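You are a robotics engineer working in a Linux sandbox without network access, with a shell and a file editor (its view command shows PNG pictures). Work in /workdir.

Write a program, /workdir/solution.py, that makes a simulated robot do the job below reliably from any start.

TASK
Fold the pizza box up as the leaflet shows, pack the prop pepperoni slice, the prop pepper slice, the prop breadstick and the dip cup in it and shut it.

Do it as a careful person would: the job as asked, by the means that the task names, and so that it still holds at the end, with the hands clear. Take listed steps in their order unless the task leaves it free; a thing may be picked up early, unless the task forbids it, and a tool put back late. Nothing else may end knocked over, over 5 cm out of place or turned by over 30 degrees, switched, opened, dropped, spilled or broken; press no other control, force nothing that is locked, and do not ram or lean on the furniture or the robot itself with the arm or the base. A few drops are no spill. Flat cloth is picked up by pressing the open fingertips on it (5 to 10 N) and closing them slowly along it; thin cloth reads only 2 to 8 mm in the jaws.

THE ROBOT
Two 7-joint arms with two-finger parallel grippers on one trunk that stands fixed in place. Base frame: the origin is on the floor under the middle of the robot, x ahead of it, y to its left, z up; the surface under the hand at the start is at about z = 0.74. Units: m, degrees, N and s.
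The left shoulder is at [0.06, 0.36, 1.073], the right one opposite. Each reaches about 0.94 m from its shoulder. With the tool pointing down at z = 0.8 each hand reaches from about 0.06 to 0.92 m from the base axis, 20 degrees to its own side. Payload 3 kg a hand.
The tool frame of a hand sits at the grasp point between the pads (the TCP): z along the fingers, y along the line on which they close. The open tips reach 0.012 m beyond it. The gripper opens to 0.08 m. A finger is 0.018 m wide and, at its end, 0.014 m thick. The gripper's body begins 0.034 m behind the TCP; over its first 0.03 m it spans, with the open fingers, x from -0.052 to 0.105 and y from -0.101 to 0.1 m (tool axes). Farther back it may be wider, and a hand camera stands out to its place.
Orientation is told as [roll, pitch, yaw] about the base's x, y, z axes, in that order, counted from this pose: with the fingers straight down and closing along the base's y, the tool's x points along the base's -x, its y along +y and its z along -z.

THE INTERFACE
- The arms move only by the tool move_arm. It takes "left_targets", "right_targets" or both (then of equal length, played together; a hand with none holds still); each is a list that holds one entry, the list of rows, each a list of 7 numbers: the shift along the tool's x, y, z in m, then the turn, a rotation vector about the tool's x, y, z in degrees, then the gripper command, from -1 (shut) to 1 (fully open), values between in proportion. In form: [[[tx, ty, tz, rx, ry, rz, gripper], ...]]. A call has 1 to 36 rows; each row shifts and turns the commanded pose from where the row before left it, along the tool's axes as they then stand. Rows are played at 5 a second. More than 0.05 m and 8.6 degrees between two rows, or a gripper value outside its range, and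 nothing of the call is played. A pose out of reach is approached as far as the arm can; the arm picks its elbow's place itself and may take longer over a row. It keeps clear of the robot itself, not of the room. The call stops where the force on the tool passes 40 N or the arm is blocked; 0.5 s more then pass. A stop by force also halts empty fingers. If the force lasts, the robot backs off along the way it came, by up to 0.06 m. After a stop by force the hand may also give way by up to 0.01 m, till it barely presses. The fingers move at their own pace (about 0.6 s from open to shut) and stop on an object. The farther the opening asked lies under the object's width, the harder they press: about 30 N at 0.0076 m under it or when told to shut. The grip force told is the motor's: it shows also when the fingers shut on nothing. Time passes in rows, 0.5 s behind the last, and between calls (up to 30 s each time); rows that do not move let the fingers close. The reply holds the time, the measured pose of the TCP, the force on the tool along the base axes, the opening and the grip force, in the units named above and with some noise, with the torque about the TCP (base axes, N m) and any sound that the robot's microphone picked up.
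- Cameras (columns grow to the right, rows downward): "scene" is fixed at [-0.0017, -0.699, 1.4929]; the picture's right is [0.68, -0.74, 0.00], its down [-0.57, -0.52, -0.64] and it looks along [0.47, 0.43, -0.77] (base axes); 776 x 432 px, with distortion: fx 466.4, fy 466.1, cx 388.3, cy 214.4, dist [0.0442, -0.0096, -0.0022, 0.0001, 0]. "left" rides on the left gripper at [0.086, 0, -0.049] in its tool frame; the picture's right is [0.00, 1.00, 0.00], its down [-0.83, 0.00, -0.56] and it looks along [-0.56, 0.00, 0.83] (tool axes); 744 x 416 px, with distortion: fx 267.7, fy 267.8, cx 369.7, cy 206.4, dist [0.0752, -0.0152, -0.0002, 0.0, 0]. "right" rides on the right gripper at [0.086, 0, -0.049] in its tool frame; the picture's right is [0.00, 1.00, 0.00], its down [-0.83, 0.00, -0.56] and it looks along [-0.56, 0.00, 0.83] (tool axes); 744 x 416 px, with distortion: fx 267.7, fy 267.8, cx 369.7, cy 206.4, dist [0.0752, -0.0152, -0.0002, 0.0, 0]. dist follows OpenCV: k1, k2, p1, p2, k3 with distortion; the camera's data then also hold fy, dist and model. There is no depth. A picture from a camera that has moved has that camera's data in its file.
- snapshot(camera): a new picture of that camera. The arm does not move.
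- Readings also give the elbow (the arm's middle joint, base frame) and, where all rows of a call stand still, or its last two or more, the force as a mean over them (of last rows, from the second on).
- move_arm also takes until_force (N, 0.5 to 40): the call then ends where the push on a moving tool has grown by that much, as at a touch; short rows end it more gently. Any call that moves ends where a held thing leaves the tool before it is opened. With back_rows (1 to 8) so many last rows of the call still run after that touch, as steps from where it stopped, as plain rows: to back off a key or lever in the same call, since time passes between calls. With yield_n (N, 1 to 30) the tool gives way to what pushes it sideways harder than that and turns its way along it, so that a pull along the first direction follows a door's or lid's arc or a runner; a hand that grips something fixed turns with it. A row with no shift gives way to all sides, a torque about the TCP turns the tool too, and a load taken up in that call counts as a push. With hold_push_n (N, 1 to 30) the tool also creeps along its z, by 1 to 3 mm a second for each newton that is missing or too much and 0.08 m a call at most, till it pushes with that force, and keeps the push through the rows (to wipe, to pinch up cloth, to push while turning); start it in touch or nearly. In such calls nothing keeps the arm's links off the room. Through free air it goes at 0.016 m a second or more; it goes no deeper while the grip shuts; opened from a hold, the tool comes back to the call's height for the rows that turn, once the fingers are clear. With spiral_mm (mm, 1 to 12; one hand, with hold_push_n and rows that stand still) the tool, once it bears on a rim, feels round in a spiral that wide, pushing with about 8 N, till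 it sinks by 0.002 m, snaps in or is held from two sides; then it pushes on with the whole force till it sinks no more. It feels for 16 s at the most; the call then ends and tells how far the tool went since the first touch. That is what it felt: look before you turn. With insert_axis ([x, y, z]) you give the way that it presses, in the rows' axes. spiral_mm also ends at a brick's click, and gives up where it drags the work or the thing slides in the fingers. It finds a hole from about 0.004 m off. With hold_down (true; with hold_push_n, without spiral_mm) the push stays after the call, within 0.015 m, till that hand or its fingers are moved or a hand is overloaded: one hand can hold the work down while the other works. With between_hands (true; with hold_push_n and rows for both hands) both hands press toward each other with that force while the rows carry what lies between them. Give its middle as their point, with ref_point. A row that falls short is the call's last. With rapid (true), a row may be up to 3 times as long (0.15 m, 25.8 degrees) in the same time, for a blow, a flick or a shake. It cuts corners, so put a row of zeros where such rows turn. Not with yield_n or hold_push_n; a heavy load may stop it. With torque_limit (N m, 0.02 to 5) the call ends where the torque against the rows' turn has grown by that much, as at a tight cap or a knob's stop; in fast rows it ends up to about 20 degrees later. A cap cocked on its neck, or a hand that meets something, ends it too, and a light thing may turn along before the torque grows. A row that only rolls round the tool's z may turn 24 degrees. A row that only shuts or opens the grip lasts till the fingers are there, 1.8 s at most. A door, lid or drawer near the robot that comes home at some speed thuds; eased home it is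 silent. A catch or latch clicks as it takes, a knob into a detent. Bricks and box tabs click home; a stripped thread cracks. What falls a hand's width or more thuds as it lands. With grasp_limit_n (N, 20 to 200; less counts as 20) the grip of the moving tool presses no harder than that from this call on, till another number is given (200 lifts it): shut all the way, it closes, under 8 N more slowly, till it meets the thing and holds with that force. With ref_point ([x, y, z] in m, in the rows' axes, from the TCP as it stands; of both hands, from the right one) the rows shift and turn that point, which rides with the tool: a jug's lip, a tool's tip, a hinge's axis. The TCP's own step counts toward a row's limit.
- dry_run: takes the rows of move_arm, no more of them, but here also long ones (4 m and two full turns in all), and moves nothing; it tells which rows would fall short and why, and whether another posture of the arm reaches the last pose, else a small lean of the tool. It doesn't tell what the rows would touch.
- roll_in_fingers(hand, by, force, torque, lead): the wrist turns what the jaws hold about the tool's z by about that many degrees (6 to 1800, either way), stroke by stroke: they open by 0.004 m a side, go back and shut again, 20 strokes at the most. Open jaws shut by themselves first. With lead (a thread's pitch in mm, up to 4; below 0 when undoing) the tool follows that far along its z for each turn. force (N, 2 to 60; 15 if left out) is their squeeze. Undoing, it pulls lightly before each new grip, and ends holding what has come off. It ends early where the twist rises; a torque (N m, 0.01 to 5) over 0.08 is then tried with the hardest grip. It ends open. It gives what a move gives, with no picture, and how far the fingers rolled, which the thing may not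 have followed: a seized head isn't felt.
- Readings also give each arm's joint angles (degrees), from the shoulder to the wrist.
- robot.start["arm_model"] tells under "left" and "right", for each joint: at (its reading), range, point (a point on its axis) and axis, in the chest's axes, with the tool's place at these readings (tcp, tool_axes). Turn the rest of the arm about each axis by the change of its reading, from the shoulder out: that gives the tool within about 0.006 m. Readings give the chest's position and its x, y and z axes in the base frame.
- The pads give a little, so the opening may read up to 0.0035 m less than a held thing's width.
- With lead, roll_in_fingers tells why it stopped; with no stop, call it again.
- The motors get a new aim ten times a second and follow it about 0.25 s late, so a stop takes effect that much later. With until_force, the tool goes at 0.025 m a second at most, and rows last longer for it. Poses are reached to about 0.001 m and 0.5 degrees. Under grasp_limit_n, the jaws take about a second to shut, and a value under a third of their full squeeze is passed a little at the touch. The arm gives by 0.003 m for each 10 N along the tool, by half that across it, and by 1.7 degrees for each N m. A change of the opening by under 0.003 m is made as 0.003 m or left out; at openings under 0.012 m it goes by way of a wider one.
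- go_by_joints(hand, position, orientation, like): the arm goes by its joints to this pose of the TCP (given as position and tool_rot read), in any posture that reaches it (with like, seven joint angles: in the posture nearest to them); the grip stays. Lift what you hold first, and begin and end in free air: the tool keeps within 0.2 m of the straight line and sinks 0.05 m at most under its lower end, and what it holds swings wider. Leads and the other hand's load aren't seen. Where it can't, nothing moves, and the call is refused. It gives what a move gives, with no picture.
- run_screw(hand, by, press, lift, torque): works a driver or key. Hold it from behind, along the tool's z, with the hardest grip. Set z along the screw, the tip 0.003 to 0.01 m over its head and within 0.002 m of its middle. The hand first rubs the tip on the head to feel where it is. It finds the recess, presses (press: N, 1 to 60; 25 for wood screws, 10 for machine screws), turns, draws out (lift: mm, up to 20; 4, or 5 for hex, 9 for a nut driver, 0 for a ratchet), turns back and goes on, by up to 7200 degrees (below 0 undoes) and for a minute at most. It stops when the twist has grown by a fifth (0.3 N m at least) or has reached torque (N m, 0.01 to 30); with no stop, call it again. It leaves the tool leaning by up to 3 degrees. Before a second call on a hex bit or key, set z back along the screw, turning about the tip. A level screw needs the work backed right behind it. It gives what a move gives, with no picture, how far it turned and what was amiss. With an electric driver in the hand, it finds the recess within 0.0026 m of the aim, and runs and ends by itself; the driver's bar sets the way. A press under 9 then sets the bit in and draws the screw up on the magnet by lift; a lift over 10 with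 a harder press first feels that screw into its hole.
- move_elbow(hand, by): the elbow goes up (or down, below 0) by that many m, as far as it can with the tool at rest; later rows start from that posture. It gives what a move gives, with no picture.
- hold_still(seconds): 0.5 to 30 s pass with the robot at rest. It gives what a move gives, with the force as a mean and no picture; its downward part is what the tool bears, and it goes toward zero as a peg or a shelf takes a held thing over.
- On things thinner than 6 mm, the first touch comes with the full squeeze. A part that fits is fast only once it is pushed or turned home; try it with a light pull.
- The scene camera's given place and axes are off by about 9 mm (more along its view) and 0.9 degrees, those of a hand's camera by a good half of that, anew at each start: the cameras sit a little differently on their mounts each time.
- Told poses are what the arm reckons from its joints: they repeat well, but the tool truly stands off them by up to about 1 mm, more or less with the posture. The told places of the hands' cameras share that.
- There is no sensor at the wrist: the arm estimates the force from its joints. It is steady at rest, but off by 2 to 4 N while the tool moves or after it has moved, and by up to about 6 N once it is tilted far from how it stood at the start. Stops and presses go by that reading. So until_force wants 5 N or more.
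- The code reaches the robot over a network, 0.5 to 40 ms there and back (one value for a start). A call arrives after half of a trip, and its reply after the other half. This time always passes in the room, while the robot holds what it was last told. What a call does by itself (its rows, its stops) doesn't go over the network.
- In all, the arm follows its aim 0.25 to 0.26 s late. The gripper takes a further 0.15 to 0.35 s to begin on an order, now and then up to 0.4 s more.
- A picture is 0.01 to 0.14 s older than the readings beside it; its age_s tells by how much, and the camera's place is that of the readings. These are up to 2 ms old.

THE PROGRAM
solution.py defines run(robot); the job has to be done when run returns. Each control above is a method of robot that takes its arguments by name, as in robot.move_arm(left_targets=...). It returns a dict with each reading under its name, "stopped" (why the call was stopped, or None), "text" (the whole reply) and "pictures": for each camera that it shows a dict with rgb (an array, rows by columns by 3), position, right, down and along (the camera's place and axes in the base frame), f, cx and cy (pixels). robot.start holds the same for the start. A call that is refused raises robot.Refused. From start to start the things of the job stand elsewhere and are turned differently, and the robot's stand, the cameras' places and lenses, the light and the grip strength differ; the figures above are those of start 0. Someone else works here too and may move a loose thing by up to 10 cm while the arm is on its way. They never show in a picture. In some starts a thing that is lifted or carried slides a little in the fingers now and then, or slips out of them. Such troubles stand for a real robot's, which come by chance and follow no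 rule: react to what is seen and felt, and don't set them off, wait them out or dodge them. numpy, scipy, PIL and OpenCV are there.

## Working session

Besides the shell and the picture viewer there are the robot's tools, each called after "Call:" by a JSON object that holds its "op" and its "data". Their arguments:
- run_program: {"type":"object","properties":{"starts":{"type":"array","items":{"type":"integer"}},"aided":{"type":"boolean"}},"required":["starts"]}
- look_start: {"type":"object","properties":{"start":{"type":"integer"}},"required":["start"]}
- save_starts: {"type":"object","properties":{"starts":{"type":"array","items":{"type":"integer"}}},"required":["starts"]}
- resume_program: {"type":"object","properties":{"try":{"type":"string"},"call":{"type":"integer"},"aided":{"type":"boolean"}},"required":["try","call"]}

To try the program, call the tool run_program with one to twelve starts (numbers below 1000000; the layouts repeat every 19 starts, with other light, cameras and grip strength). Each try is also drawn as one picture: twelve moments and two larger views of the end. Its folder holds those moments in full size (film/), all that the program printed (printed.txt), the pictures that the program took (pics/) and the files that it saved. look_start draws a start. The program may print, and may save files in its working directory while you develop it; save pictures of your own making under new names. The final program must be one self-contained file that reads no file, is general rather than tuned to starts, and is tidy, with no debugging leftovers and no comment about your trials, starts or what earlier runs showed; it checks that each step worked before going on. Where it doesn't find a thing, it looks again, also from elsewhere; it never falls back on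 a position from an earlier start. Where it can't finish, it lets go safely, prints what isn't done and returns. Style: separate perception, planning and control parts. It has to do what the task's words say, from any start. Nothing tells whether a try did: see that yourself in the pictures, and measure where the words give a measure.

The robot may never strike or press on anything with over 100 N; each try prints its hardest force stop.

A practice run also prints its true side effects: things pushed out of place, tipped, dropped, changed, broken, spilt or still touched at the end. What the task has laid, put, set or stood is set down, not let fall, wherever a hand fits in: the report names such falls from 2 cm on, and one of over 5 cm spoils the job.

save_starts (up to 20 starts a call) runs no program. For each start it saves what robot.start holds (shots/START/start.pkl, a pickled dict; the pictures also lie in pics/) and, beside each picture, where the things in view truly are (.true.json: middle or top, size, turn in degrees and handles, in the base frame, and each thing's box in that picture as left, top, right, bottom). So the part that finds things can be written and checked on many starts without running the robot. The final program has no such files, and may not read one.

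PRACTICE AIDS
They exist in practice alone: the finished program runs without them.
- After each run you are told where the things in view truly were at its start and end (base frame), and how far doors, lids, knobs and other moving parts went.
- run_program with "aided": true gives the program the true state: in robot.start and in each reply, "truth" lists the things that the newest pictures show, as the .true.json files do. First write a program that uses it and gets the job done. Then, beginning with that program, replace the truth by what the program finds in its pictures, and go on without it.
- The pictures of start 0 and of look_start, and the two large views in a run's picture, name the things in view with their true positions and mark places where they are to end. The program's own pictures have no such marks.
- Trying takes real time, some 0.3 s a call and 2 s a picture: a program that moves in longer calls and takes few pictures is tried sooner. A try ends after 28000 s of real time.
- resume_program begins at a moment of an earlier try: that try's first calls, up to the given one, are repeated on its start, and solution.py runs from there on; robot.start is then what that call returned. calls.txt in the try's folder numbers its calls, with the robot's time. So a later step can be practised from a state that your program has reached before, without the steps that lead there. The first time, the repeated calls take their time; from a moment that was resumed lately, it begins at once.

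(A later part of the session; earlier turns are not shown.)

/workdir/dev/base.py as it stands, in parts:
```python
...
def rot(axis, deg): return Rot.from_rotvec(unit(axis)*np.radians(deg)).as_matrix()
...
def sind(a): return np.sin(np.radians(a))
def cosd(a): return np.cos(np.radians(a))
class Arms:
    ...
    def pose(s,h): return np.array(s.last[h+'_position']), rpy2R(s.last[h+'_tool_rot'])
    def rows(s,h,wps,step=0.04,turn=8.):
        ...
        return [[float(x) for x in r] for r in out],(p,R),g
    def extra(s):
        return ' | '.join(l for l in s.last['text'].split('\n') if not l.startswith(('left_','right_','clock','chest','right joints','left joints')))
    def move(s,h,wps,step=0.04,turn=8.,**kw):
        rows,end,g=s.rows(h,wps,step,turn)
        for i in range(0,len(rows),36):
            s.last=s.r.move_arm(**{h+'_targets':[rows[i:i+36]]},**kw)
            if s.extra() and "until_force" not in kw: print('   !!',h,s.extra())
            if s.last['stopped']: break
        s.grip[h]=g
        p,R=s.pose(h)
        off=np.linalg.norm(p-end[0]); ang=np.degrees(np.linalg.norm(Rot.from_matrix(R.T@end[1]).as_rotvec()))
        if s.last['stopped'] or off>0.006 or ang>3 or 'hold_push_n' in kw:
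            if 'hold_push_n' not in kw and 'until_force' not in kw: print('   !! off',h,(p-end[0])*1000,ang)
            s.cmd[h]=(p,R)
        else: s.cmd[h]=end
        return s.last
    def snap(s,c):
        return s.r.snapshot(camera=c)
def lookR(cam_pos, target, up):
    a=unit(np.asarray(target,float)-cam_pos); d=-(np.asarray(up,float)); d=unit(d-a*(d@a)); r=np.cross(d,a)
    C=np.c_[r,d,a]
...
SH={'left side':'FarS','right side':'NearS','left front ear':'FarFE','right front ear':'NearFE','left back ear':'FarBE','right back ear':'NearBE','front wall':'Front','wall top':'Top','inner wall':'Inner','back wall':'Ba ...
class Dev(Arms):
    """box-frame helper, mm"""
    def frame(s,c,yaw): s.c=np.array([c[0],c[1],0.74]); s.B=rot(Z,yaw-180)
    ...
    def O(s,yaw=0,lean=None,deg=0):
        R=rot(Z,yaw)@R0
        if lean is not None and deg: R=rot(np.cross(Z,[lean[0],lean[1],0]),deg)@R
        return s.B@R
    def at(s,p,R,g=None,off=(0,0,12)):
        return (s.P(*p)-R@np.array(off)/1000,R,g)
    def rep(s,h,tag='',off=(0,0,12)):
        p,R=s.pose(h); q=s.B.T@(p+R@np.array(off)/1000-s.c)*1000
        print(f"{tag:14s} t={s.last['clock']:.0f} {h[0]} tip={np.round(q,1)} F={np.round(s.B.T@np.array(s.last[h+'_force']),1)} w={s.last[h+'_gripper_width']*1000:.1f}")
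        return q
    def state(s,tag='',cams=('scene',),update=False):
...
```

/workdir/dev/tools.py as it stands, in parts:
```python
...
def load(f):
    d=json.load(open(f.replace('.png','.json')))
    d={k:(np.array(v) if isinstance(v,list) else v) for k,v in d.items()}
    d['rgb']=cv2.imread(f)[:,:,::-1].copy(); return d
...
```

```bash
cd /workdir
cat > dev/fold.py <<'E'
FT=14.5; CT=2.8
class Hinge:
    def __init__(s,p,inw,L,yaw): s.p=np.array([p[0],p[1],0.]); s.n=np.array([inw[0],inw[1],0.]); s.L=L; s.yaw=yaw
def pinch_pose(A,H,sE,phi,w,press,ds=0):
    a=np.array([cosd(phi),-sind(phi)])
    c=np.array([sE,CT])-a*(FT+w/2)
    if phi<0: c[1]+=-FT*sind(phi)
    p=H.p+H.n*(c[0]+ds)+Z*(c[1]-press)
    return A.at(p,A.O(H.yaw,H.n,phi),w/40-1)
def edge(L,th): return np.array([-L*cosd(th)-1.4*sind(th),1.4+L*sind(th)-1.4*cosd(th)])
def width_for(L,sE,th,phi):
    a=np.array([cosd(phi),-sind(phi)]); E=np.array([sE,CT])
    if th<=90+phi: return (E-edge(L,th))@a-FT
    n=np.array([-sind(th),-cosd(th)])
    return ((E-np.array([0,1.4]))@n-1.4)/(a@n)-FT
def stick_phi(L,sE,th,h):
    d=edge(L,th)-np.array([sE,CT]); r=np.hypot(*d)
    return np.degrees(np.arctan2(d[1],-d[0])-np.arcsin(h/r))
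E
cat > dev/e1.py <<'E'
def run(robot):
    A=Dev(robot); A.frame([0.577,-0.093],178.35)
    h='right'
    A.move('left',[A.at((-50,300,250),A.O(0),-1)])
    H=Hinge((-91.5,0),(1,0),49.5,90)
    sE=80+FT-H.L-3
    p=pinch_pose(A,H,sE,-1.5,80,-100); A.move(h,[p,pinch_pose(A,H,sE,-1.5,80,-6)])
    A.move(h,[pinch_pose(A,H,sE,-1.5,80,6),(None,None)],step=0.004); A.rep(h,'press')
    sE-=5
    A.move(h,[pinch_pose(A,H,sE,-1.5,70,6),(None,None),(None,None)]); A.rep(h,'close')
    for th in (10,20,30,40,50):
        phi=stick_phi(H.L,sE,th,0.5); w=width_for(H.L,sE,th,phi)-1.5
        A.move(h,[pinch_pose(A,H,sE,phi,w,6),(None,None)],turn=2.5); A.rep(h,f'{th} {phi:.0f} {w:.0f}'); A.state()
    A.move(h,[pinch_pose(A,H,sE,phi,w,-1),pinch_pose(A,H,sE,phi,80,-15),pinch_pose(A,H,sE,0,80,-60)]); A.state()
E
cat dev/base.py dev/fold.py dev/e1.py > solution.py
```

```text
(no output)
```

Call:
{"op": "run_program", "data": {"starts": [4], "aided": true}}

```text
start 4: the program ran to its end; ended at 17 s after 16 calls; force stops 0; side effects: none; picture: runs/016_start4/film.png
truly, at the start (base frame, m): pizza box middle [0.577, -0.093, 0.741], turned 178.0 degrees; prop pepperoni slice middle [0.571, 0.389, 0.751], turned 32.0 degrees; pizza box inside top [0.577, -0.095, 0.743], turned 178.0 degrees; prop pepper slice middle [0.692, 0.187, 0.751], turned -151.0 degrees; prop breadstick middle [0.502, 0.203, 0.751], turned -101.0 degrees; dip cup middle [0.365, 0.243, 0.753], turned 131.0 degrees; pizza box right side middle [0.46, -0.09, 0.741], turned to 0.0 degrees (shut 90.0, open 0.0); pizza box right back ear middle [0.457, -0.211, 0.741], turned to 0.0 degrees (shut 90.0, open 0.0); pizza box back wall middle [0.574, -0.215, 0.741], turned to -0.0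 degrees (shut 90.0, open 0.0); pizza box right front ear middle [0.463, 0.033, 0.741], turned to -0.0 degrees (shut 90.0, open 0.0); pizza box front wall middle [0.58, 0.029, 0.741], turned to -0.0 degrees (shut 90.0, open 0.0); pizza box right lid wing middle [0.463, -0.333, 0.741], turned to 0.0 degrees (shut 90.0, open 0.0); pizza box left side middle [0.694, -0.096, 0.741], turned to 0.0 degrees (shut 90.0, open 0.0); pizza box lid middle [0.57, -0.332, 0.741], turned to 0.0 degrees (shut 90.0, open 0.0); pizza box left back ear middle [0.691, -0.218, 0.741], turned to 0.0 degrees (shut 90.0, open 0.0); pizza box wall top middle [0.581, 0.058, 0.741], turned to -0.0 degrees (shut 90.0, open 0.0)
truly, at the end (base frame, m): pizza box middle [0.584, -0.093, 0.741], turned 178.0 degrees; prop pepperoni slice middle [0.571, 0.389, 0.751], turned 32.0 degrees; pizza box inside top [0.583, -0.095, 0.743], turned 178.0 degrees; prop pepper slice middle [0.692, 0.187, 0.751], turned -151.0 degrees; prop breadstick middle [0.502, 0.203, 0.751], turned -101.0 degrees; pizza box right side middle [0.466, -0.089, 0.742], turned to 0.6 degrees (shut 90.0, open 0.0); pizza box right back ear middle [0.462, -0.211, 0.742], turned to 0.1 degrees (shut 90.0, open 0.0); pizza box right front ear middle [0.471, 0.033, 0.742], turned to 0.0 degrees (shut 90.0, open 0.0); pizza box front wall middle [0.588, 0.029, 0.742], turned to 0.1 degrees (shut 90.0, open 0.0); pizza box back wall middle [0.579, -0.216, 0.741], turned to -0.0 degrees (shut 90.0, open 0.0); pizza box wall top middle [0.589, 0.058, 0.742], turned to -0.0 degrees (shut 90.0, open 0.0); pizza box inner wall middle [0.59, 0.086, 0.742], turned to -0.0 degrees (shut 90.0, open 0.0); pizza box left side middle [0.701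, -0.097, 0.742], turned to 0.0 degrees (shut 90.0, open 0.0); pizza box right lid wing middle [0.468, -0.332, 0.742], turned to 0.1 degrees (shut 90.0, open 0.0); pizza box left back ear middle [0.696, -0.219, 0.742], turned to 0.1 degrees (shut 90.0, open 0.0); pizza box left front ear middle [0.705, 0.025, 0.742], turned to 0.0 degrees (shut 90.0, open 0.0)
truly, parts that move: pizza box right side turns from 90 (shut) to 0 (open) degrees: 0 at the start, 0 to 0.6 on the way, 0.6 at the end; pizza box right back ear turns from 90 (shut) to 0 (open) degrees: 0 at the start, 0 to 0.1 on the way, 0.1 at the end; pizza box back wall turns from 90 (shut) to 0 (open) degrees: -0 at the start, -0 to 0.1 on the way, -0 at the end; pizza box right front ear turns from 90 (shut) to 0 (open) degrees: -0 at the start, -0 to -0 on the way, 0 at the end; pizza box front wall turns from 90 (shut) to 0 (open) degrees: -0 at the start, -0 to 0.2 on the way, 0.1 at the end; pizza box right lid wing turns from 90 (shut) to 0 (open) degrees: 0 at the start, 0 to 0.1 on the way, 0.1 at the end; pizza box left side turns from 90 (shut) to 0 (open) degrees: 0 at the start, 0 to 0 on the way, 0 at the end; pizza box lid turns from 90 (shut) to 0 (open) degrees: 0 at the start, 0 to 0 on the way, 0 at the end
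press          t=6 r tip=[-104.     0.7    1.6] F=[-5.1 -4.5 15.6] w=79.8
close          t=8 r tip=[-103.6    1.2    1.6] F=[-4.4 -2.4 15.4] w=69.8
10 4 70        t=9 r tip=[-103.2    1.2    4.6] F=[-2.4 -1.7 10.2] w=69.6
  STATE : NearS=1 | box [6.  0.2 1. ] yaw 178.0 tilt 0
20 9 69        t=10 r tip=[-102.2    1.1    8.7] F=[-1.8 -1.3  9.3] w=69.4
  STATE : NearS=1 | box [6.  0.2 1. ] yaw 178.0 tilt 0
30 15 68       t=12 r tip=[-100.8    1.    13.5] F=[-3.5 -0.5 10.6] w=65.9
  STATE : NearS=1 | box [6.  0.2 1. ] yaw 178.0 tilt 0
40 21 65       t=13 r tip=[-97.9   1.   18.1] F=[-3.3 -1.4 10.4] w=65.8
  STATE : NearS=1 | box [7.  0.2 1. ] yaw 178.0 tilt 0
50 27 62       t=15 r tip=[-94.6   1.1  21.4] F=[-5.2 -0.6 12.2] w=61.8
  STATE : NearS=1 | box [6.  0.2 1. ] yaw 178.0 tilt 0
  STATE : NearS=1 | box [7.  0.2 1. ] yaw 178.0 tilt 0
```

```bash
cd /workdir; cat runs/011_start4/printed.txt; ls runs/011_start4; cat runs/011_start4/calls.txt | cut -c1-200; cat runs/011_start4/solution.py 2>/dev/null | tail -30
```

```text
above          t=5 r tip=[-106.7   -0.     5.4] F=[-1.1  0.2  0.4] w=76.0
      ff 0.0 tq [-0.2815 -0.2982 -0.13  ] rot [-1.4, 0.1, 88.3]
press          t=7 r tip=[-106.    -0.2    1.6] F=[-3.8 -6.3 21.8] w=75.8
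      ff 0.1 tq [-0.135 -0.174 -0.12 ] rot [-1.7, 0.0, 88.3]
w72            t=9 r tip=[-106.4    0.1    1.6] F=[-4.8 -5.1 22.1] w=73.4
      ff 7.6 tq [-0.2273 -0.0966 -0.09  ] rot [-1.7, 0.0, 88.4]
w68            t=10 r tip=[-105.8    0.8    1.4] F=[-4.  -3.2 22.4] w=69.3
      ff 4.1 tq [-0.237  -0.1069 -0.11  ] rot [-1.8, -0.1, 88.4]
w64            t=12 r tip=[-107.2    0.9    1.5] F=[-7.6 -2.3 21.3] w=66.1
      ff 8.2 tq [-0.2053 -0.166  -0.06  ] rot [-1.8, -0.2, 88.6]
  STATE : NearS=1 | box [2.  1.1 1. ] yaw 178.0 tilt 0

ph3            t=13 r tip=[-105.     1.7    3.3] F=[-5.3 -3.  21.9] w=65.4
      ff 5.0 tq [-0.0443 -0.8916 -0.13  ] rot [1.3, -0.4, 88.3]
  STATE : NearS=5 | box [4.  1.1 1. ] yaw 178.0 tilt 0

ph8            t=15 r tip=[-104.6    1.8    6.4] F=[-5.7  0.8 23.2] w=64.8
      ff 16.5 tq [-0.1014 -0.9933 -0.12  ] rot [5.9, -0.4, 88.3]
  STATE : NearS=11 | box [5.  1.1 1. ] yaw 178.0 tilt 0

ph14           t=16 r tip=[-103.8    1.8    9.7] F=[-6.7 -0.6 26.1] w=64.2
      ff 13.3 tq [ 0.0132 -1.5002 -0.12  ] rot [11.6, -0.3, 88.3]
  STATE : NearS=19 | box [5.  1.1 1. ] yaw 178.0 tilt 0

ph20           t=18 r tip=[-102.4    2.    14.5] F=[-9.5 -1.1 30.2] w=61.9
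      ff 17.1 tq [ 0.032  -1.1095 -0.31  ] rot [17.9, -0.3, 88.3]
  STATE : NearS=28 | box [5.  1.1 1. ] yaw 178.0 tilt 0
stops so far: 1, the hardest at 49 N | stopped in row 3 (right hand): the force on the tool passed its limit at 49 N (the readings are from after the stop); the commanded pose is now the measured one
ph26           t=19 r tip=[-101.3    2.3   18.3] F=[-0.8 -1.   0.5] w=59.0
      ff 0.2 tq [ 0.0229 -0.0994  0.    ] rot [20.0, -0.1, 88.5]
  STATE : NearS=10 | box [23.  -1.3  1. ] yaw 176.0 tilt 0
stops so far: 1, the hardest at 49 N
ph30           t=21 r tip=[-100.4    2.1   16.2] F=[ 1.6 -1.7 20.8] w=51.2
      ff 0.0 tq [-0.2218 -0.6366 -0.02  ] rot [22.9, 0.1, 88.4]
  STATE : NearS=10 | box [22.  -0.4  1. ] yaw 176.0 tilt 0
   !! right stops so far: 1, the hardest at 49 N
   !! off right [-2.2 -0.5 -9.1] 1.6061505051096026
  STATE rel: NearS=10 | box [30.  -0.1  1. ] yaw 175.0 tilt 0
calls.txt
film
film.png
pics
printed.txt
solution.py
1 1.4 s move_arm
2 4.9 s move_arm
3 7.4 s move_arm
4 8.6 s move_arm
5 10.1 s move_arm
6 11.6 s move_arm
7 11.7 s snapshot
8 13.2 s move_arm
9 13.3 s snapshot
10 14.8 s move_arm
11 14.8 s snapshot
12 16.4 s move_arm
13 16.4 s snapshot
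14 18.0 s move_arm
15 18.0 s snapshot
16 19.1 s move_arm
17 19.1 s snapshot
18 20.7 s move_arm
19 20.7 s snapshot
20 22.3 s move_arm
21 22.3 s snapshot
            if update: s.frame(b['centre'],b['yaw'])
        print(f'  STATE {tag}: {out}')
        return th
def run(robot):
    A=Dev(robot); A.frame([0.577,-0.093],178.35)
    h='right'; V=0
    G=lambda w: w/40-1
    Rr=A.O(90,(-1,0),1.5)
    s=np.sign((A.B.T@Rr[:,1])[0])
    A.move('left',[A.at((0,350,250),A.O(0))])
    A.move(h,[A.at((-107,V,120),Rr,G(76)),A.at((-107,V,6),Rr)])
    def rep(t): A.rep(h,t); print('      ff',A.last[h+'_finger_force'],'tq',A.B.T@np.array(A.last[h+'_torque']), 'rot',A.last[h+'_tool_rot'])
    rep('above')
    A.move(h,[(None,None)]*10,hold_push_n=22); rep('press')
    for w in (72,68,64):
        A.move(h,[(None,None,G(w))]*3,hold_push_n=22); rep(f'w{w}')
    A.state()
    w=64; phi=-1.5
    for ph,wn in [(3,64),(8,61),(14,61),(20,58),(26,55),(30,52)]:
        n=3
        rows=[[0,0,0,-s*(ph-phi)/n*(-1),0,0,G(wn)] for i in range(n)]+[[0,0,0,0,0,0,G(wn)]]*2
        # sign check: top of the hand must lean to +u
        R=A.pose(h)[1]; Rn=R@rot(X,rows[0][3])
        if (A.B.T@(-Rn[:,2]))[0]<(A.B.T@(-R[:,2]))[0]:
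            for r in rows[:n]: r[3]*=-1
        A.last=robot.move_arm(right_targets=[rows],hold_push_n=22,ref_point=[0,float(s*(w/2+14.5))/1000,0.012]); print(A.extra())
        w=wn; phi=ph; rep(f'ph{ph}'); A.state()
    A.cmd[h]=A.pose(h); A.grip[h]=G(w)
    p,R=A.cmd[h]
    A.move(h,[(p+[0,0,0.005],R,1),(None,None),(None,None),(p+[0,0,0.08],R)]); A.state('rel')
```

```bash
cd /workdir; python -c "import mujoco" 2>&1; python - <<'E'
import json,glob,numpy as np
S=[]
for i in range(19):
    th={}
    for f in glob.glob(f'shots/{i}/pics/*.true.json'):
        for t in json.load(open(f))['things']: th[t['name']]=t
    pts={}
    for n,t in th.items():
        if n.startswith('pizza box'):
            for k in('centre','pivot','top'):
                if k in t: pts[n[10:]+':'+k]=np.array(t[k][:2])*1000
    if 'pizza box' in th: S.append([pts,pts[':centre'].copy(),np.radians(th['pizza box']['yaw']-180)])
def R(a): return np.array([[np.cos(a),-np.sin(a)],[np.sin(a),np.cos(a)]])
for it in range(20):
    M={}
    for p,c,a in S:
        for k,x in p.items(): M.setdefault(k,[]).append(R(a).T@(x-c))
    N={k:len(v) for k,v in M.items()}; sd={k:np.std(v,0) for k,v in M.items()}
    M={k:np.mean(v,0) for k,v in M.items()}; o=M[':centre'].copy(); M={k:v-o for k,v in M.items()}
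    for s in S:
        A=np.array([M[k] for k in s[0]]); B=np.array(list(s[0].values()))
        a0=A-A.mean(0); b0=B-B.mean(0); s[2]=np.arctan2(np.cross(a0,b0).sum(),(a0*b0).sum()); s[1]=B.mean(0)-R(s[2])@A.mean(0)
for k in sorted(M): print(k,np.round(M[k],1),N[k],np.round(sd[k],2))
E
```

```text
:centre [0. 0.] 19 [0.29 0.27]
back wall:centre [   0.  -122.3] 19 [0.27 0.26]
back wall:pivot [ -0.  -96.5] 19 [0.3  0.27]
front wall:centre [ -0.3 122.4] 18 [0.21 0.3 ]
front wall:pivot [-0.1 96.5] 18 [0.28 0.29]
inner wall:centre [ -0.2 179.6] 13 [0.24 0.32]
inner wall:pivot [ -0.3 154.4] 13 [0.24 0.33]
inside:top [ 0.1 -1.8] 19 [0.31 0.31]
left back ear:centre [ 117.1 -121.7] 15 [0.25 0.3 ]
left back ear:pivot [117.8 -93.1] 15 [0.21 0.31]
left front ear:centre [117.  122.6] 10 [0.27 0.33]
left front ear:pivot [117.5  93.4] 10 [0.31 0.29]
left lid wing:centre [ 107.2 -242.8] 4 [0.15 0.24]
left lid wing:pivot [  87.  -239.5] 4 [0.24 0.2 ]
left side:centre [117.1   0.2] 19 [0.27 0.31]
left side:pivot [91.5  0. ] 19 [0.31 0.3 ]
lid:centre [ 1.000e-01 -2.393e+02] 10 [0.21 0.21]
lid:pivot [-1.000e-01 -1.475e+02] 10 [0.25 0.24]
right back ear:centre [-116.9 -121.9] 18 [0.24 0.31]
right back ear:pivot [-117.6  -93.3] 18 [0.32 0.24]
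right front ear:centre [-117.1  122.4] 18 [0.27 0.36]
right front ear:pivot [-117.8   92.9] 18 [0.19 0.28]
right lid wing:centre [-107.  -242.8] 10 [0.17 0.28]
right lid wing:pivot [ -86.8 -239.4] 10 [0.27 0.25]
right side:centre [-117.2   -0.2] 18 [0.29 0.23]
right side:pivot [-91.6  -0.2] 18 [0.29 0.23]
wall top:centre [ -0.2 151. ] 17 [0.26 0.26]
wall top:pivot [ -0.2 147.7] 17 [0.26 0.28]<stdin>:22: DeprecationWarning: Arrays of 2-dimensional vectors are deprecated. Use arrays of 3-dimensional vectors instead. (deprecated in NumPy 2.0)
```

```bash
cd /workdir; python -c "import mujoco; print(mujoco.__version__)"; python -c "import numba" ; which gcc g++ cc
```

```text
3.10.0Traceback (most recent call last):
  File "<string>", line 1, in <module>
    import numba
ModuleNotFoundError: No module named 'numba'
which: no gcc in (/usr/local/sbin:/usr/local/bin:/usr/sbin:/usr/bin:/sbin:/bin)
which: no g++ in (/usr/local/sbin:/usr/local/bin:/usr/sbin:/usr/bin:/sbin:/bin)
which: no cc in (/usr/local/sbin:/usr/local/bin:/usr/sbin:/usr/bin:/sbin:/bin)
```

```bash
cd /workdir; cat >> dev/base.py <<'E'
PIV={'':(0,0),'back wall':(0,-96.5),'front wall':(0,96.5),'left side':(91.5,0),'right side':(-91.5,0),'lid':(0,-147.5),'wall top':(0,147.7),'inner wall':(0,154.4),
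 'left back ear':(117.7,-93.2),'right back ear':(-117.7,-93.2),'left front ear':(117.7,93.2),'right front ear':(-117.7,93.2),'left lid wing':(86.9,-239.5),'right lid wing':(-86.9,-239.5),'lid flap':(0,-330)}
PAR={'back wall':'','front wall':'','left side':'','right side':'','lid':'back wall','wall top':'front wall','inner wall':'wall top','left back ear':'left side','left front ear':'left side','right back ear':'right side','right front ear':'right side','left lid wing':'lid','right lid wing':'lid','lid flap':'lid'}
OUT={'back wall':-Y,'front wall':Y,'left side':X,'right side':-X,'lid':-Y,'wall top':Y,'inner wall':Y,'left back ear':-Y,'left front ear':Y,'right back ear':-Y,'right front ear':Y,'left lid wing':X,'right lid wing':-X,'lid flap':-Y}
def fk(n,p,ang):
    p=np.array(p,float)
    while n:
        o=np.array([*PIV[n],1.4]); p=o+rot(np.cross(OUT[n],Z),ang[n])@(p-o); n=PAR[n]
    return p
def _state(s,tag='',cams=('scene',),update=True,quiet=False):
    th={}
    for c in cams:
        for t in s.snap(c).get('truth',[]): th[t['name']]=t
    ang={n[10:]:t['now'] for n,t in th.items() if n[10:] in SH}
    a=[];b=[]
    for n,t in th.items():
        k=n[10:]
        if n=='pizza box': a.append((0,0)); b.append(t['centre'][:2])
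        elif k=='inside': a.append((0,-1.8)); b.append(t['top'][:2])
        elif k in SH:
            try: a.append(fk(PAR[k],(*PIV[k],1.4),ang)[:2]); b.append(t['pivot'][:2])
            except KeyError: pass
    out=' '.join(f"{SH[n]}={x:.0f}" for n,x in sorted(ang.items()) if abs(x)>1.5)
    if len(a)>=3:
        a=np.array(a,float)/1000; b=np.array(b); a0=a-a.mean(0); b0=b-b.mean(0)
        y=np.degrees(np.arctan2((a0[:,0]*b0[:,1]-a0[:,1]*b0[:,0]).sum(),(a0*b0).sum())); c=b.mean(0)-rot(Z,y)[:2,:2]@a.mean(0)
        if hasattr(s,'B'):
            d=s.B[:2,:2].T@(c-s.c[:2])*1000; dy=y-np.degrees(np.arctan2(s.B[1,0],s.B[0,0]))
            out+=f" | moved {d[0]:.1f} {d[1]:.1f} {dy:.1f}"
        if 'pizza box' in th and th['pizza box']['tilt']: out+=f" tilt {th['pizza box']['tilt']}"
        if update: s.frame(c,y+180)
    if not quiet: print(f'   [{tag}] {out}')
    s.th=th; s.ang=getattr(s,'ang',{}); s.ang.update(ang)
    return ang
Dev.state=_state
E
cat > dev/e1.py <<'E'
def stageA(A,h,H,press,w0,w1,phi1,phi0=-1.0,n=8,verbose=True):
    s0=-H.L-3+40   # hand centre
    def sE(w): return s0+w/2+FT
    A.move(h,[pinch_pose(A,H,sE(80),phi0,80,-70),pinch_pose(A,H,sE(80),phi0,80,-5)])
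    A.move(h,[pinch_pose(A,H,sE(80),phi0,80,press),(None,None)],step=0.004); A.rep(h,'press'); print('     tq',A.B.T@np.array(A.last[h+'_torque']))
    wps=[pinch_pose(A,H,sE(w0),phi0,w0,press),(None,None)]
    for i in range(1,n+1):
        w=w0+(w1-w0)*i/n; phi=phi0+(phi1-phi0)*i/n
        wps.append(pinch_pose(A,H,sE(w0)-0.5*(w0-w)*0.5,phi,w,press+1.0*i/n))
    A.move(h,wps); A.rep(h,'lifted'); print('     ff',A.last[h+'_finger_force']); A.state('peak',update=False)
    p,R=A.cmd[h]
    A.move(h,[(None,None,1),(None,None),(p+[0,0,0.02],R),pinch_pose(A,H,sE(80),0,80,-70)]); A.state('rest')
def run(robot):
    A=Dev(robot); A.state()
    h='right'
    A.move('left',[A.at((-50,300,250),A.O(0),-1)])
    stageA(A,h,Hinge((-91.5,0),(1,0),49.5,90),8,72,62,20)
    stageA(A,h,Hinge((-86.9,-250),(1,0),41.6,90),8,72,66,18,phi0=-0.5)
    stageA(A,h,Hinge((86.9,-250),(-1,0),41.6,90),9,72,58,22,phi0=-0.5)
    stageA(A,h,Hinge((91.5,0),(-1,0),49.5,90),9,70,56,26,phi0=-1)
    stageA(A,h,Hinge((0,-330),(0,1),43,0),8,72,62,20,phi0=-1)
E
cat dev/base.py dev/fold.py dev/e1.py > solution.py
```

```text
(no output)
```

Call:
{"op": "run_program", "data": {"starts": [4], "aided": true}}

```text
start 4: the program ran to its end; ended at 36 s after 32 calls; force stops 5, the hardest at 47 N; side effects: none; picture: runs/017_start4/film.png
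truly, at the start (base frame, m): pizza box middle [0.577, -0.093, 0.741], turned 178.0 degrees; prop pepperoni slice middle [0.571, 0.389, 0.751], turned 32.0 degrees; pizza box inside top [0.577, -0.095, 0.743], turned 178.0 degrees; prop pepper slice middle [0.692, 0.187, 0.751], turned -151.0 degrees; prop breadstick middle [0.502, 0.203, 0.751], turned -101.0 degrees; dip cup middle [0.365, 0.243, 0.753], turned 131.0 degrees; pizza box right side middle [0.46, -0.09, 0.741], turned to 0.0 degrees (shut 90.0, open 0.0); pizza box right back ear middle [0.457, -0.211, 0.741], turned to 0.0 degrees (shut 90.0, open 0.0); pizza box back wall middle [0.574, -0.215, 0.741], turned to -0.0 degrees (shut 90.0, open 0.0); pizza box right front ear middle [0.463, 0.033, 0.741], turned to -0.0 degrees (shut 90.0, open 0.0); pizza box front wall middle [0.58, 0.029, 0.741], turned to -0.0 degrees (shut 90.0, open 0.0); pizza box right lid wing middle [0.463, -0.333, 0.741], turned to 0.0 degrees (shut 90.0, open 0.0); pizza box left side middle [0.694, -0.096, 0.741], turned to 0.0 degrees (shut 90.0, open 0.0); pizza box lid middle [0.57, -0.332, 0.741], turned to 0.0 degrees (shut 90.0, open 0.0); pizza box left back ear middle [0.691, -0.218, 0.741], turned to 0.0 degrees (shut 90.0, open 0.0); pizza box wall top middle [0.581, 0.058, 0.741], turned to -0.0 degrees (shut 90.0, open 0.0)
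truly, at the end (base frame, m): pizza box middle [0.575, -0.083, 0.742], turned 178.0 degrees; prop pepperoni slice middle [0.571, 0.389, 0.751], turned 32.0 degrees; prop pepper slice middle [0.692, 0.187, 0.751], turned -151.0 degrees; prop breadstick middle [0.502, 0.203, 0.751], turned -101.0 degrees; pizza box lid flap middle [0.564, -0.434, 0.742], turned to 0.3 degrees (shut 90.0, open 0.0); pizza box lid middle [0.567, -0.322, 0.741], turned to 0.0 degrees (shut 90.0, open 0.0); pizza box left lid wing middle [0.674, -0.329, 0.742], turned to 0.3 degrees (shut 90.0, open 0.0); pizza box right lid wing middle [0.46, -0.322, 0.742], turned to 0.2 degrees (shut 90.0, open 0.0); pizza box back wall middle [0.571, -0.205, 0.742], turned to -0.0 degrees (shut 90.0, open 0.0); pizza box left back ear middle [0.688, -0.208, 0.742], turned to 0.8 degrees (shut 90.0, open 0.0); pizza box right back ear middle [0.454, -0.201, 0.742], turned to 0.4 degrees (shut 90.0, open 0.0); pizza box inner wall middle [0.58, 0.097, 0.742], turned to 0.0 degrees (shut 90.0, open 0.0); pizza box wall top middle [0.579, 0.068, 0.742], turned to 0.0 degrees (shut 90.0, open 0.0); pizza box front wall middle [0.578, 0.039, 0.742], turned to 0.1 degrees (shut 90.0, open 0.0); pizza box right front ear middle [0.462, 0.043, 0.742], turned to 0.1 degrees (shut 90.0, open 0.0); pizza box left front ear middle [0.695, 0.036, 0.742], turned to 0.2 degrees (shut 90.0, open 0.0)
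truly, parts that move: pizza box right side turns from 90 (shut) to 0 (open) degrees: 0 at the start, 0 to 0.9 on the way, 0.9 at the end; pizza box right back ear turns from 90 (shut) to 0 (open) degrees: 0 at the start, 0 to 0.4 on the way, 0.4 at the end; pizza box back wall turns from 90 (shut) to 0 (open) degrees: -0 at the start, -0.2 to -0 on the way, -0 at the end; pizza box right front ear turns from 90 (shut) to 0 (open) degrees: -0 at the start, -0 to 0.1 on the way, 0.1 at the end; pizza box front wall turns from 90 (shut) to 0 (open) degrees: -0 at the start, -0 to 0.4 on the way, 0.1 at the end; pizza box right lid wing turns from 90 (shut) to 0 (open) degrees: 0 at the start, -0.1 to 0.2 on the way, 0.2 at the end; pizza box left side turns from 90 (shut) to 0 (open) degrees: 0 at the start, 0 to 0.4 on the way, 0.4 at the end; pizza box lid turns from 90 (shut) to 0 (open) degrees: 0 at the start, 0 to 0.1 on the way, 0 at the end
ow the measured one
   !! off right [-6.1846  0.3336 -4.891 ] 18.000165207424068
lifted         t=14 r tip=[ -90.2 -249.9    3. ] F=[-0.4 -0.   0.9] w=77.8
     ff 0.6
   [peak]  | moved 1.0 0.5 0.2
   !! right stops so far: 2, the hardest at 47 N
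   [rest]  | moved 1.2 0.3 0.1
   !! right stops so far: 2, the hardest at 47 N
   !! right stops so far: 2, the hardest at 47 N
   !! off right [ 1.2317 -0.0717  8.0495] 0.7001448016637521
press          t=19 r tip=[  92.6 -250.     1.5] F=[-3.5 -0.9 17.3] w=78.2
     tq [-0.1218  0.6262 -0.12  ]
   !! right stops so far: 3, the hardest at 47 N | stopped in row 3 (right hand): the force on the tool passed its limit at 40 N (the readings are from after the stop); the commanded pose is now the measured one
   !! off right [12.4904 -0.1621 -6.6216] 23.701225158352802
lifted         t=20 r tip=[  92.5 -249.8    1.6] F=[-0.2  1.6  3.8] w=72.2
     ff 0.0
   [peak]  | moved -1.1 0.5 -0.2
   !! right stops so far: 3, the hardest at 47 N
   [rest]  | moved -2.3 0.9 -0.6
   !! right stops so far: 3, the hardest at 47 N
   !! right stops so far: 3, the hardest at 47 N
   !! off right [ 0.8033 -0.2558  8.2999] 0.6292508354230278
press          t=26 r tip=[104.7  -0.2   1.4] F=[-4.9 -4.4 16.9] w=80.0
     tq [-0.1371  0.6045  0.02  ]
   !! right stops so far: 4, the hardest at 47 N | stopped in row 2 (right hand): the force on the tool passed its limit at 40 N (the readings are from after the stop); the commanded pose is now the measured one
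   !! off right [14.1529 -0.3483 -8.8163] 28.00118836201831
lifted         t=27 r tip=[104.7   0.3   1.4] F=[-1.8 -1.9  3.9] w=70.1
     ff 1.3
   [peak]  | moved -5.4 -0.0 0.5
   !! right stops so far: 4, the hardest at 47 N
   [rest]  | moved -6.0 -0.1 0.6
   !! right stops so far: 4, the hardest at 47 N
   !! right stops so far: 4, the hardest at 47 N
   !! off right [-0.083   0.0914  7.1999] 0.7370793286108073
press          t=33 r tip=[  -0.  -335.8    1.3] F=[-6.4 -1.2 19.9] w=79.8
     tq [0.3484 0.0522 0.09  ]
   !! right stops so far: 5, the hardest at 47 N | stopped in row 2 (right hand): the force on the tool passed its limit at 40 N (the readings are from after the stop); the commanded pose is now the measured one
   !! off right [  0.383  -10.2521  -7.1382] 21.902383679577035
lifted         t=34 r tip=[   0.8 -336.5    1.5] F=[-0.6 -2.2  1.9] w=78.1
     ff 0.9
   [peak]  | moved -1.4 9.9 0.2
   !! right stops so far: 5, the hardest at 47 N
   [rest]  | moved -1.4 10.0 0.2
```

```bash
cd /workdir; python - <<'E'
s=open('dev/base.py').read()
a=s.index("    def extra(s):"); b=s.index("    def snap(s,c):")
s=s[:a]+'''    def extra(s):
        return ' | '.join(l for l in s.last['text'].split('\\n') if l.strip() and not l.startswith(('left_','right_','clock','chest','right joints','left joints','stops so far')))
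    def move(s,h,wps,step=0.04,turn=8.,**kw):
        return s.both({h:wps},step,turn,**kw)
    def both(s,plan,step=0.04,turn=8.,**kw):
        P={h:s.rows(h,w,step,turn) for h,w in plan.items()}
        n=max(len(p[0]) for p in P.values())
        for h,p in P.items(): p[0].extend([[0.]*6+[float(p[2])]]*(n-len(p[0])))
        reset=False
        for i in range(0,n,36):
            s.last=s.r.move_arm(**{h+'_targets':[p[0][i:i+36]] for h,p in P.items()},**kw)
            if s.extra() and "until_force" not in kw: print('   !!',list(P),s.extra()[:230])
            reset=bool(s.last['stopped']) or 'commanded pose is now' in s.last['text']
            if reset: break
        for h,p in P.items():
            s.grip[h]=p[2]
            s.cmd[h]=s.pose(h) if reset or 'hold_push_n' in kw else p[1]
        return s.last
'''+s[b:]
open('dev/base.py','w').write(s)
E
cat dev/base.py dev/fold.py dev/e1.py > solution.py; grep -rh "short" runs/*/printed.txt | cut -c1-400 | head -3
```

```text
   !! right right hand out of reach, approached as far as the arm can: row 1 (row 1: the arm would meet the other arm; short by 0.011 m and 0.0 degrees)
   !! right right hand out of reach, approached as far as the arm can: row 2 (row 2: the arm would meet the other arm; short by 0.004 m and 0.0 degrees)
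   !! right right hand out of reach, approached as far as the arm can: row 1 (row 1: the arm would meet the other arm; short by 0.019 m and 0.0 degrees)
```

Call:
{"op": "run_program", "data": {"starts": [4], "aided": true}}

```text
start 4: the program ran to its end; ended at 54 s after 32 calls; force stops 0; side effects: none; picture: runs/018_start4/film.png
truly, at the start (base frame, m): pizza box middle [0.577, -0.093, 0.741], turned 178.0 degrees; prop pepperoni slice middle [0.571, 0.389, 0.751], turned 32.0 degrees; pizza box inside top [0.577, -0.095, 0.743], turned 178.0 degrees; prop pepper slice middle [0.692, 0.187, 0.751], turned -151.0 degrees; prop breadstick middle [0.502, 0.203, 0.751], turned -101.0 degrees; dip cup middle [0.365, 0.243, 0.753], turned 131.0 degrees; pizza box right side middle [0.46, -0.09, 0.741], turned to 0.0 degrees (shut 90.0, open 0.0); pizza box right back ear middle [0.457, -0.211, 0.741], turned to 0.0 degrees (shut 90.0, open 0.0); pizza box back wall middle [0.574, -0.215, 0.741], turned to -0.0 degrees (shut 90.0, open 0.0); pizza box right front ear middle [0.463, 0.033, 0.741], turned to -0.0 degrees (shut 90.0, open 0.0); pizza box front wall middle [0.58, 0.029, 0.741], turned to -0.0 degrees (shut 90.0, open 0.0); pizza box right lid wing middle [0.463, -0.333, 0.741], turned to 0.0 degrees (shut 90.0, open 0.0); pizza box left side middle [0.694, -0.096, 0.741], turned to 0.0 degrees (shut 90.0, open 0.0); pizza box lid middle [0.57, -0.332, 0.741], turned to 0.0 degrees (shut 90.0, open 0.0); pizza box left back ear middle [0.691, -0.218, 0.741], turned to 0.0 degrees (shut 90.0, open 0.0); pizza box wall top middle [0.581, 0.058, 0.741], turned to -0.0 degrees (shut 90.0, open 0.0)
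truly, at the end (base frame, m): pizza box middle [0.58, -0.085, 0.742], turned 178.0 degrees; prop pepperoni slice middle [0.571, 0.389, 0.751], turned 32.0 degrees; prop pepper slice middle [0.692, 0.187, 0.751], turned -151.0 degrees; prop breadstick middle [0.502, 0.203, 0.751], turned -101.0 degrees; pizza box lid flap middle [0.57, -0.436, 0.742], turned to 1.4 degrees (shut 90.0, open 0.0); pizza box lid middle [0.573, -0.324, 0.741], turned to 0.1 degrees (shut 90.0, open 0.0); pizza box right lid wing middle [0.466, -0.324, 0.746], turned to 11.5 degrees (shut 90.0, open 0.0); pizza box left lid wing middle [0.68, -0.331, 0.742], turned to 0.6 degrees (shut 90.0, open 0.0); pizza box back wall middle [0.577, -0.207, 0.742], turned to -0.1 degrees (shut 90.0, open 0.0); pizza box right back ear middle [0.46, -0.203, 0.742], turned to 0.3 degrees (shut 90.0, open 0.0); pizza box left back ear middle [0.694, -0.21, 0.742], turned to 0.2 degrees (shut 90.0, open 0.0); pizza box inner wall middle [0.585, 0.095, 0.742], turned to -0.0 degrees (shut 90.0, open 0.0); pizza box wall top middle [0.584, 0.066, 0.742], turned to -0.0 degrees (shut 90.0, open 0.0); pizza box front wall middle [0.584, 0.037, 0.742], turned to 0.0 degrees (shut 90.0, open 0.0); pizza box right front ear middle [0.467, 0.041, 0.742], turned to 0.1 degrees (shut 90.0, open 0.0); pizza box left front ear middle [0.701, 0.034, 0.742], turned to 0.3 degrees (shut 90.0, open 0.0)
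truly, parts that move: pizza box right side turns from 90 (shut) to 0 (open) degrees: 0 at the start, 0 to 0.6 on the way, 0.5 at the end; pizza box right back ear turns from 90 (shut) to 0 (open) degrees: 0 at the start, 0 to 0.4 on the way, 0.3 at the end; pizza box back wall turns from 90 (shut) to 0 (open) degrees: -0 at the start, -0.2 to 0.1 on the way, -0.1 at the end; pizza box right front ear turns from 90 (shut) to 0 (open) degrees: -0 at the start, -0 to 0.1 on the way, 0.1 at the end; pizza box front wall turns from 90 (shut) to 0 (open) degrees: -0 at the start, -0 to 0.2 on the way, 0 at the end; pizza box right lid wing turns from 90 (shut) to 0 (open) degrees: 0 at the start, 0 to 34.3 on the way, 11.5 at the end; pizza box left side turns from 90 (shut) to 0 (open) degrees: 0 at the start, 0 to 0.2 on the way, 0.2 at the end; pizza box lid turns from 90 (shut) to 0 (open) degrees: 0 at the start, 0 to 0.2 on the way, 0.1 at the end
   [] 
press          t=7 r tip=[-103.5    0.1    1.4] F=[-4.4 -5.6 17.8] w=79.8
     tq [-0.1046 -0.193  -0.34  ]
lifted         t=10 r tip=[-97.9   1.2  16.1] F=[-6.5 -2.3 16.7] w=63.2
     ff 0.1
   [peak]  | moved 2.2 0.6 -0.3
   [rest]  | moved 9.8 0.8 -0.8
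press          t=17 r tip=[ -91.2 -250.5    1.6] F=[-4.4 -2.2 18.1] w=79.4
     tq [ 0.0267 -0.6294 -0.18  ]
lifted         t=19 r tip=[ -86.8 -249.7   15. ] F=[-6.4  0.2 14.5] w=67.8
     ff 5.4
   [peak] NearW=34 | moved 3.0 0.8 0.1
   [rest] NearW=12 | moved 6.8 1.2 0.9
press          t=26 r tip=[  91.2 -249.7    1.4] F=[-5.7 -0.2 15.1] w=80.0
     tq [-0.1222  0.4569 -0.01  ]
lifted         t=29 r tip=[  85.9 -250.4   17.1] F=[ 1.5 -0.2 13. ] w=57.0
     ff 0.0
   [peak] NearW=12 | moved 2.0 0.3 0.0
   [rest] NearW=12 | moved -2.8 0.8 -1.0
press          t=36 r tip=[104.4  -0.    1.3] F=[-5.2 -2.7 16.7] w=80.0
     tq [-0.0223  0.4995 -0.15  ]
lifted         t=39 r tip=[98.4  0.3 19.6] F=[ 3.3 -0.4 14.7] w=56.5
     ff 0.0
   [peak]  | moved -2.2 0.7 -0.0
   [rest]  | moved -11.2 0.0 0.6
press          t=48 r tip=[  -0.1 -336.7    1.3] F=[-7.6 -1.  18. ] w=80.0
     tq [ 0.2955 -0.1602 -0.11  ]
lifted         t=50 r tip=[   0.8 -331.6   16.1] F=[-3.9 -3.4 14.8] w=62.7
     ff 0.0
   [peak] NearW=12 | moved -0.1 -0.7 0.3
   [rest] NearW=12 | moved 0.3 5.0 0.3
```

```bash
cd /workdir; python - <<'E'
import cv2,glob,numpy as np
f=sorted(glob.glob('runs/003_start4/pics/*right.png'))
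ims=[cv2.imread(x).astype(float) for x in f[1:]]
print(len(ims))
m=np.mean(ims,0)
c=m[0:130,140:290]
c=(255*(c/255)**0.5).astype(np.uint8)
cv2.imwrite('v/a.png',cv2.resize(c,None,fx=6,fy=6,interpolation=cv2.INTER_CUBIC))
E
```

```text
10
```

View /workdir/v/a.png

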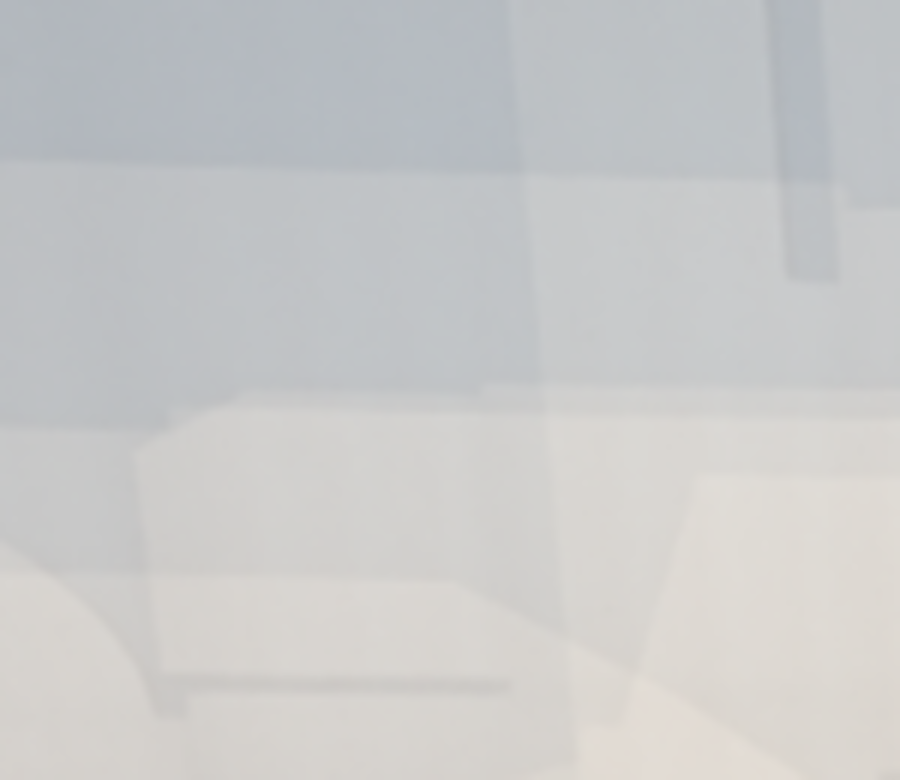

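```bash
cd /workdir; python - <<'E'
import cv2,glob,numpy as np
f=sorted(glob.glob('runs/002_start0/pics/*right.png'))
ims=[cv2.imread(x).astype(float) for x in f[1:]]
m=np.mean(ims,0)
c=np.hstack([m[15:125,170:260],m[15:125,480:570]])
c=(255*(np.clip(c/160,0,1))**0.6).astype(np.uint8)
cv2.imwrite('v/a.png',cv2.resize(c,None,fx=6,fy=6,interpolation=cv2.INTER_CUBIC))
E
```

```text
(no output)
```

View /workdir/v/a.png

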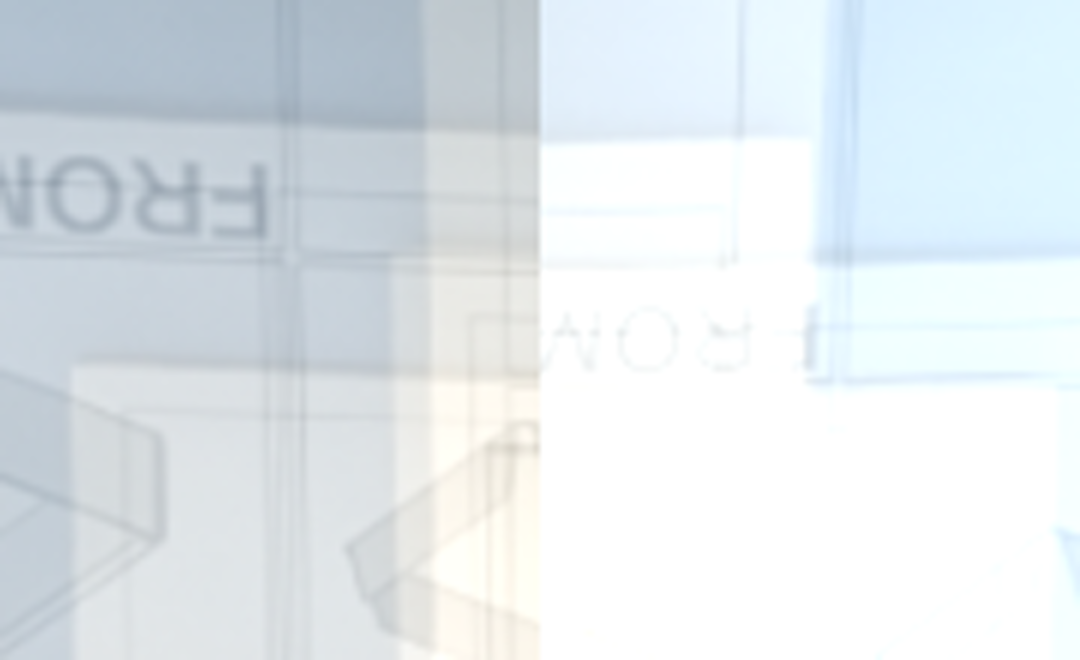

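```bash
cd /workdir; python - <<'E'
import cv2,glob,numpy as np
f=sorted(glob.glob('runs/002_start0/pics/*right.png'))
ims=[cv2.imread(x).astype(float) for x in f[1:]]
m=np.mean(ims,0)[::-1,::-1]
c=np.hstack([m[15:125,170:260],m[15:125,465:555]])
c=(255*(np.clip(c/160,0,1))**0.6).astype(np.uint8)
cv2.imwrite('v/a.png',cv2.resize(c,None,fx=5,fy=5,interpolation=cv2.INTER_CUBIC))
E
```

```text
(no output)
```

View /workdir/v/a.png

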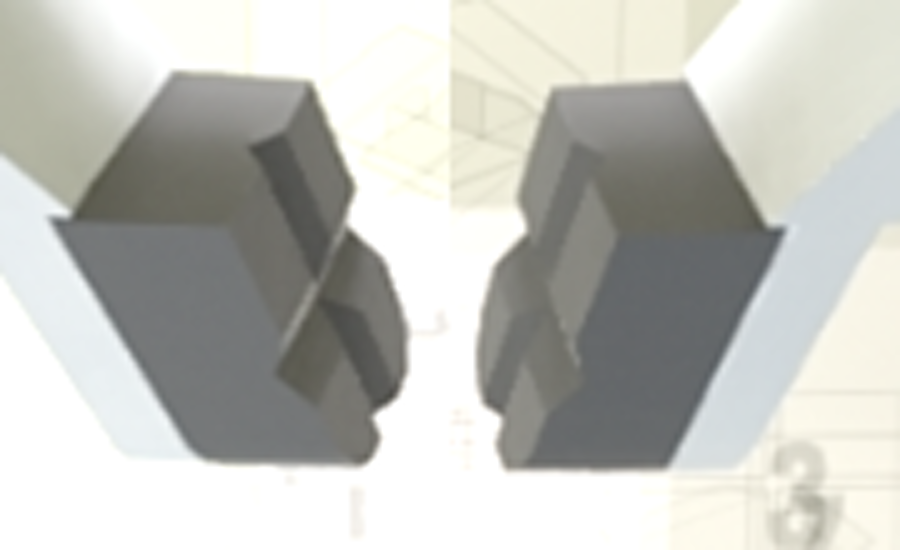

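```bash
cd /workdir; sed -n '/^def run/,$p' runs/008_start4/solution.py | cut -c1-220| head -24; cat runs/008_start4/printed.txt | cut -c1-150 | head -30
```

```text
def run(robot):
    A=Dev(robot); A.frame([0.577,-0.093],178.35)
    Rl=A.O(-179,(1,0),15); Rr=A.O(90)
    A.move('right',[A.at((-220,-90,200),Rr,-1)])
    A.move('left',[A.at((45,150,200),A.O(-90),1),A.at((45,0,150),Rl,1),A.at((45,0,10),Rl)])
    A.move('left',[(None,None)]*12,hold_push_n=28,hold_down=True); A.rep('left','hold')
    print(A.last['left_joint angles'])
    Rr=A.O(90,(-1,0),2)
    s=np.sign((A.B.T@Rr[:,1])[0]); off=(0,s*14.5,12)
    A.move('right',[A.at((-160,0,50),Rr,off=off),A.at((-150,0,12),Rr,off=off),A.at((-150,0,1),Rr,off=off)]); A.rep('right','above',off)
    for u in (-143,-141,-139,-137):
        A.move('right',[A.at((u,0,1),Rr,off=off),(None,None),(None,None)]); q=A.rep('right',f'edge {u}',off)
    A.rep('left','hold')
    A.state()
    u0=-137; r=49.5; z0=1
    for a0,a1 in [(0,5),(5,10),(10,20),(20,30),(30,50)]:
        A.move('right',[A.at((u0+r*(1-cosd(a)),0,z0+r*sind(a)),Rr,off=off) for a in np.linspace(a0,a1,4)[1:]]+[(None,None)]*2); A.rep('right',f'arc{a1}',off)
        A.state()
    A.move('right',[A.at((u0-10,0,50),Rr,off=off)]); A.state('released')
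hold           t=12 l tip=[44.7 -0.5  5.6] F=[-6.3  7.6 31.1] w=79.7
[19.9, 68.6, 28.6, 61.1, -20.2, 67.1, -136.3]
above          t=15 r tip=[-149.8   -0.3    1. ] F=[-0.4  0.2  2.4] w=0.0
edge -143      t=16 r tip=[-142.9   -0.1    1.3] F=[-0.4 -0.7  1. ] w=0.0
edge -141      t=17 r tip=[-141.1    0.3    1. ] F=[-3.1  1.1 -0.1] w=0.0
edge -139      t=18 r tip=[-140.7   -0.1    0.9] F=[-5.   1.1 -0.7] w=0.0
edge -137      t=19 r tip=[-140.2   -0.2    0.6] F=[-9.2  0.8  0.6] w=0.0
hold           t=19 l tip=[45.3 -1.2  5.7] F=[-3.4  5.5 30. ] w=79.8
  STATE :  | box [ 1. -1.  1.] yaw 179.0 tilt 0
arc5           t=21 r tip=[-139.9   -0.9    2.8] F=[-8.3  1.9 -0.9] w=0.0
  STATE : NearS=2 | box [ 1. -1.  1.] yaw 179.0 tilt 0
arc10          t=22 r tip=[-139.2   -0.8    6.3] F=[-8.9  0.5 -2.2] w=0.0
  STATE : NearS=6 | box [ 1. -1.  1.] yaw 179.0 tilt 0
arc20          t=24 r tip=[-137.4   -1.1   14.7] F=[-9.2  1.2 -2.2] w=0.0
  STATE : NearS=16 | box [ 1. -1.  1.] yaw 179.0 tilt 0
arc30          t=26 r tip=[-134.1   -1.1   23.5] F=[-8.8 -1.5 -1.3] w=0.0
  STATE : NearS=26 | box [ 1. -1.  1.] yaw 179.0 tilt 0
arc50          t=27 r tip=[-122.2   -0.8   38.3] F=[-10.6  -2.2   3.5] w=0.0
  STATE : NearS=48 | box [ 1. -1.  1.] yaw 179.0 tilt 0
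  STATE released: NearS=20 | box [ 1. -1.  1.] yaw 179.0 tilt 0
```

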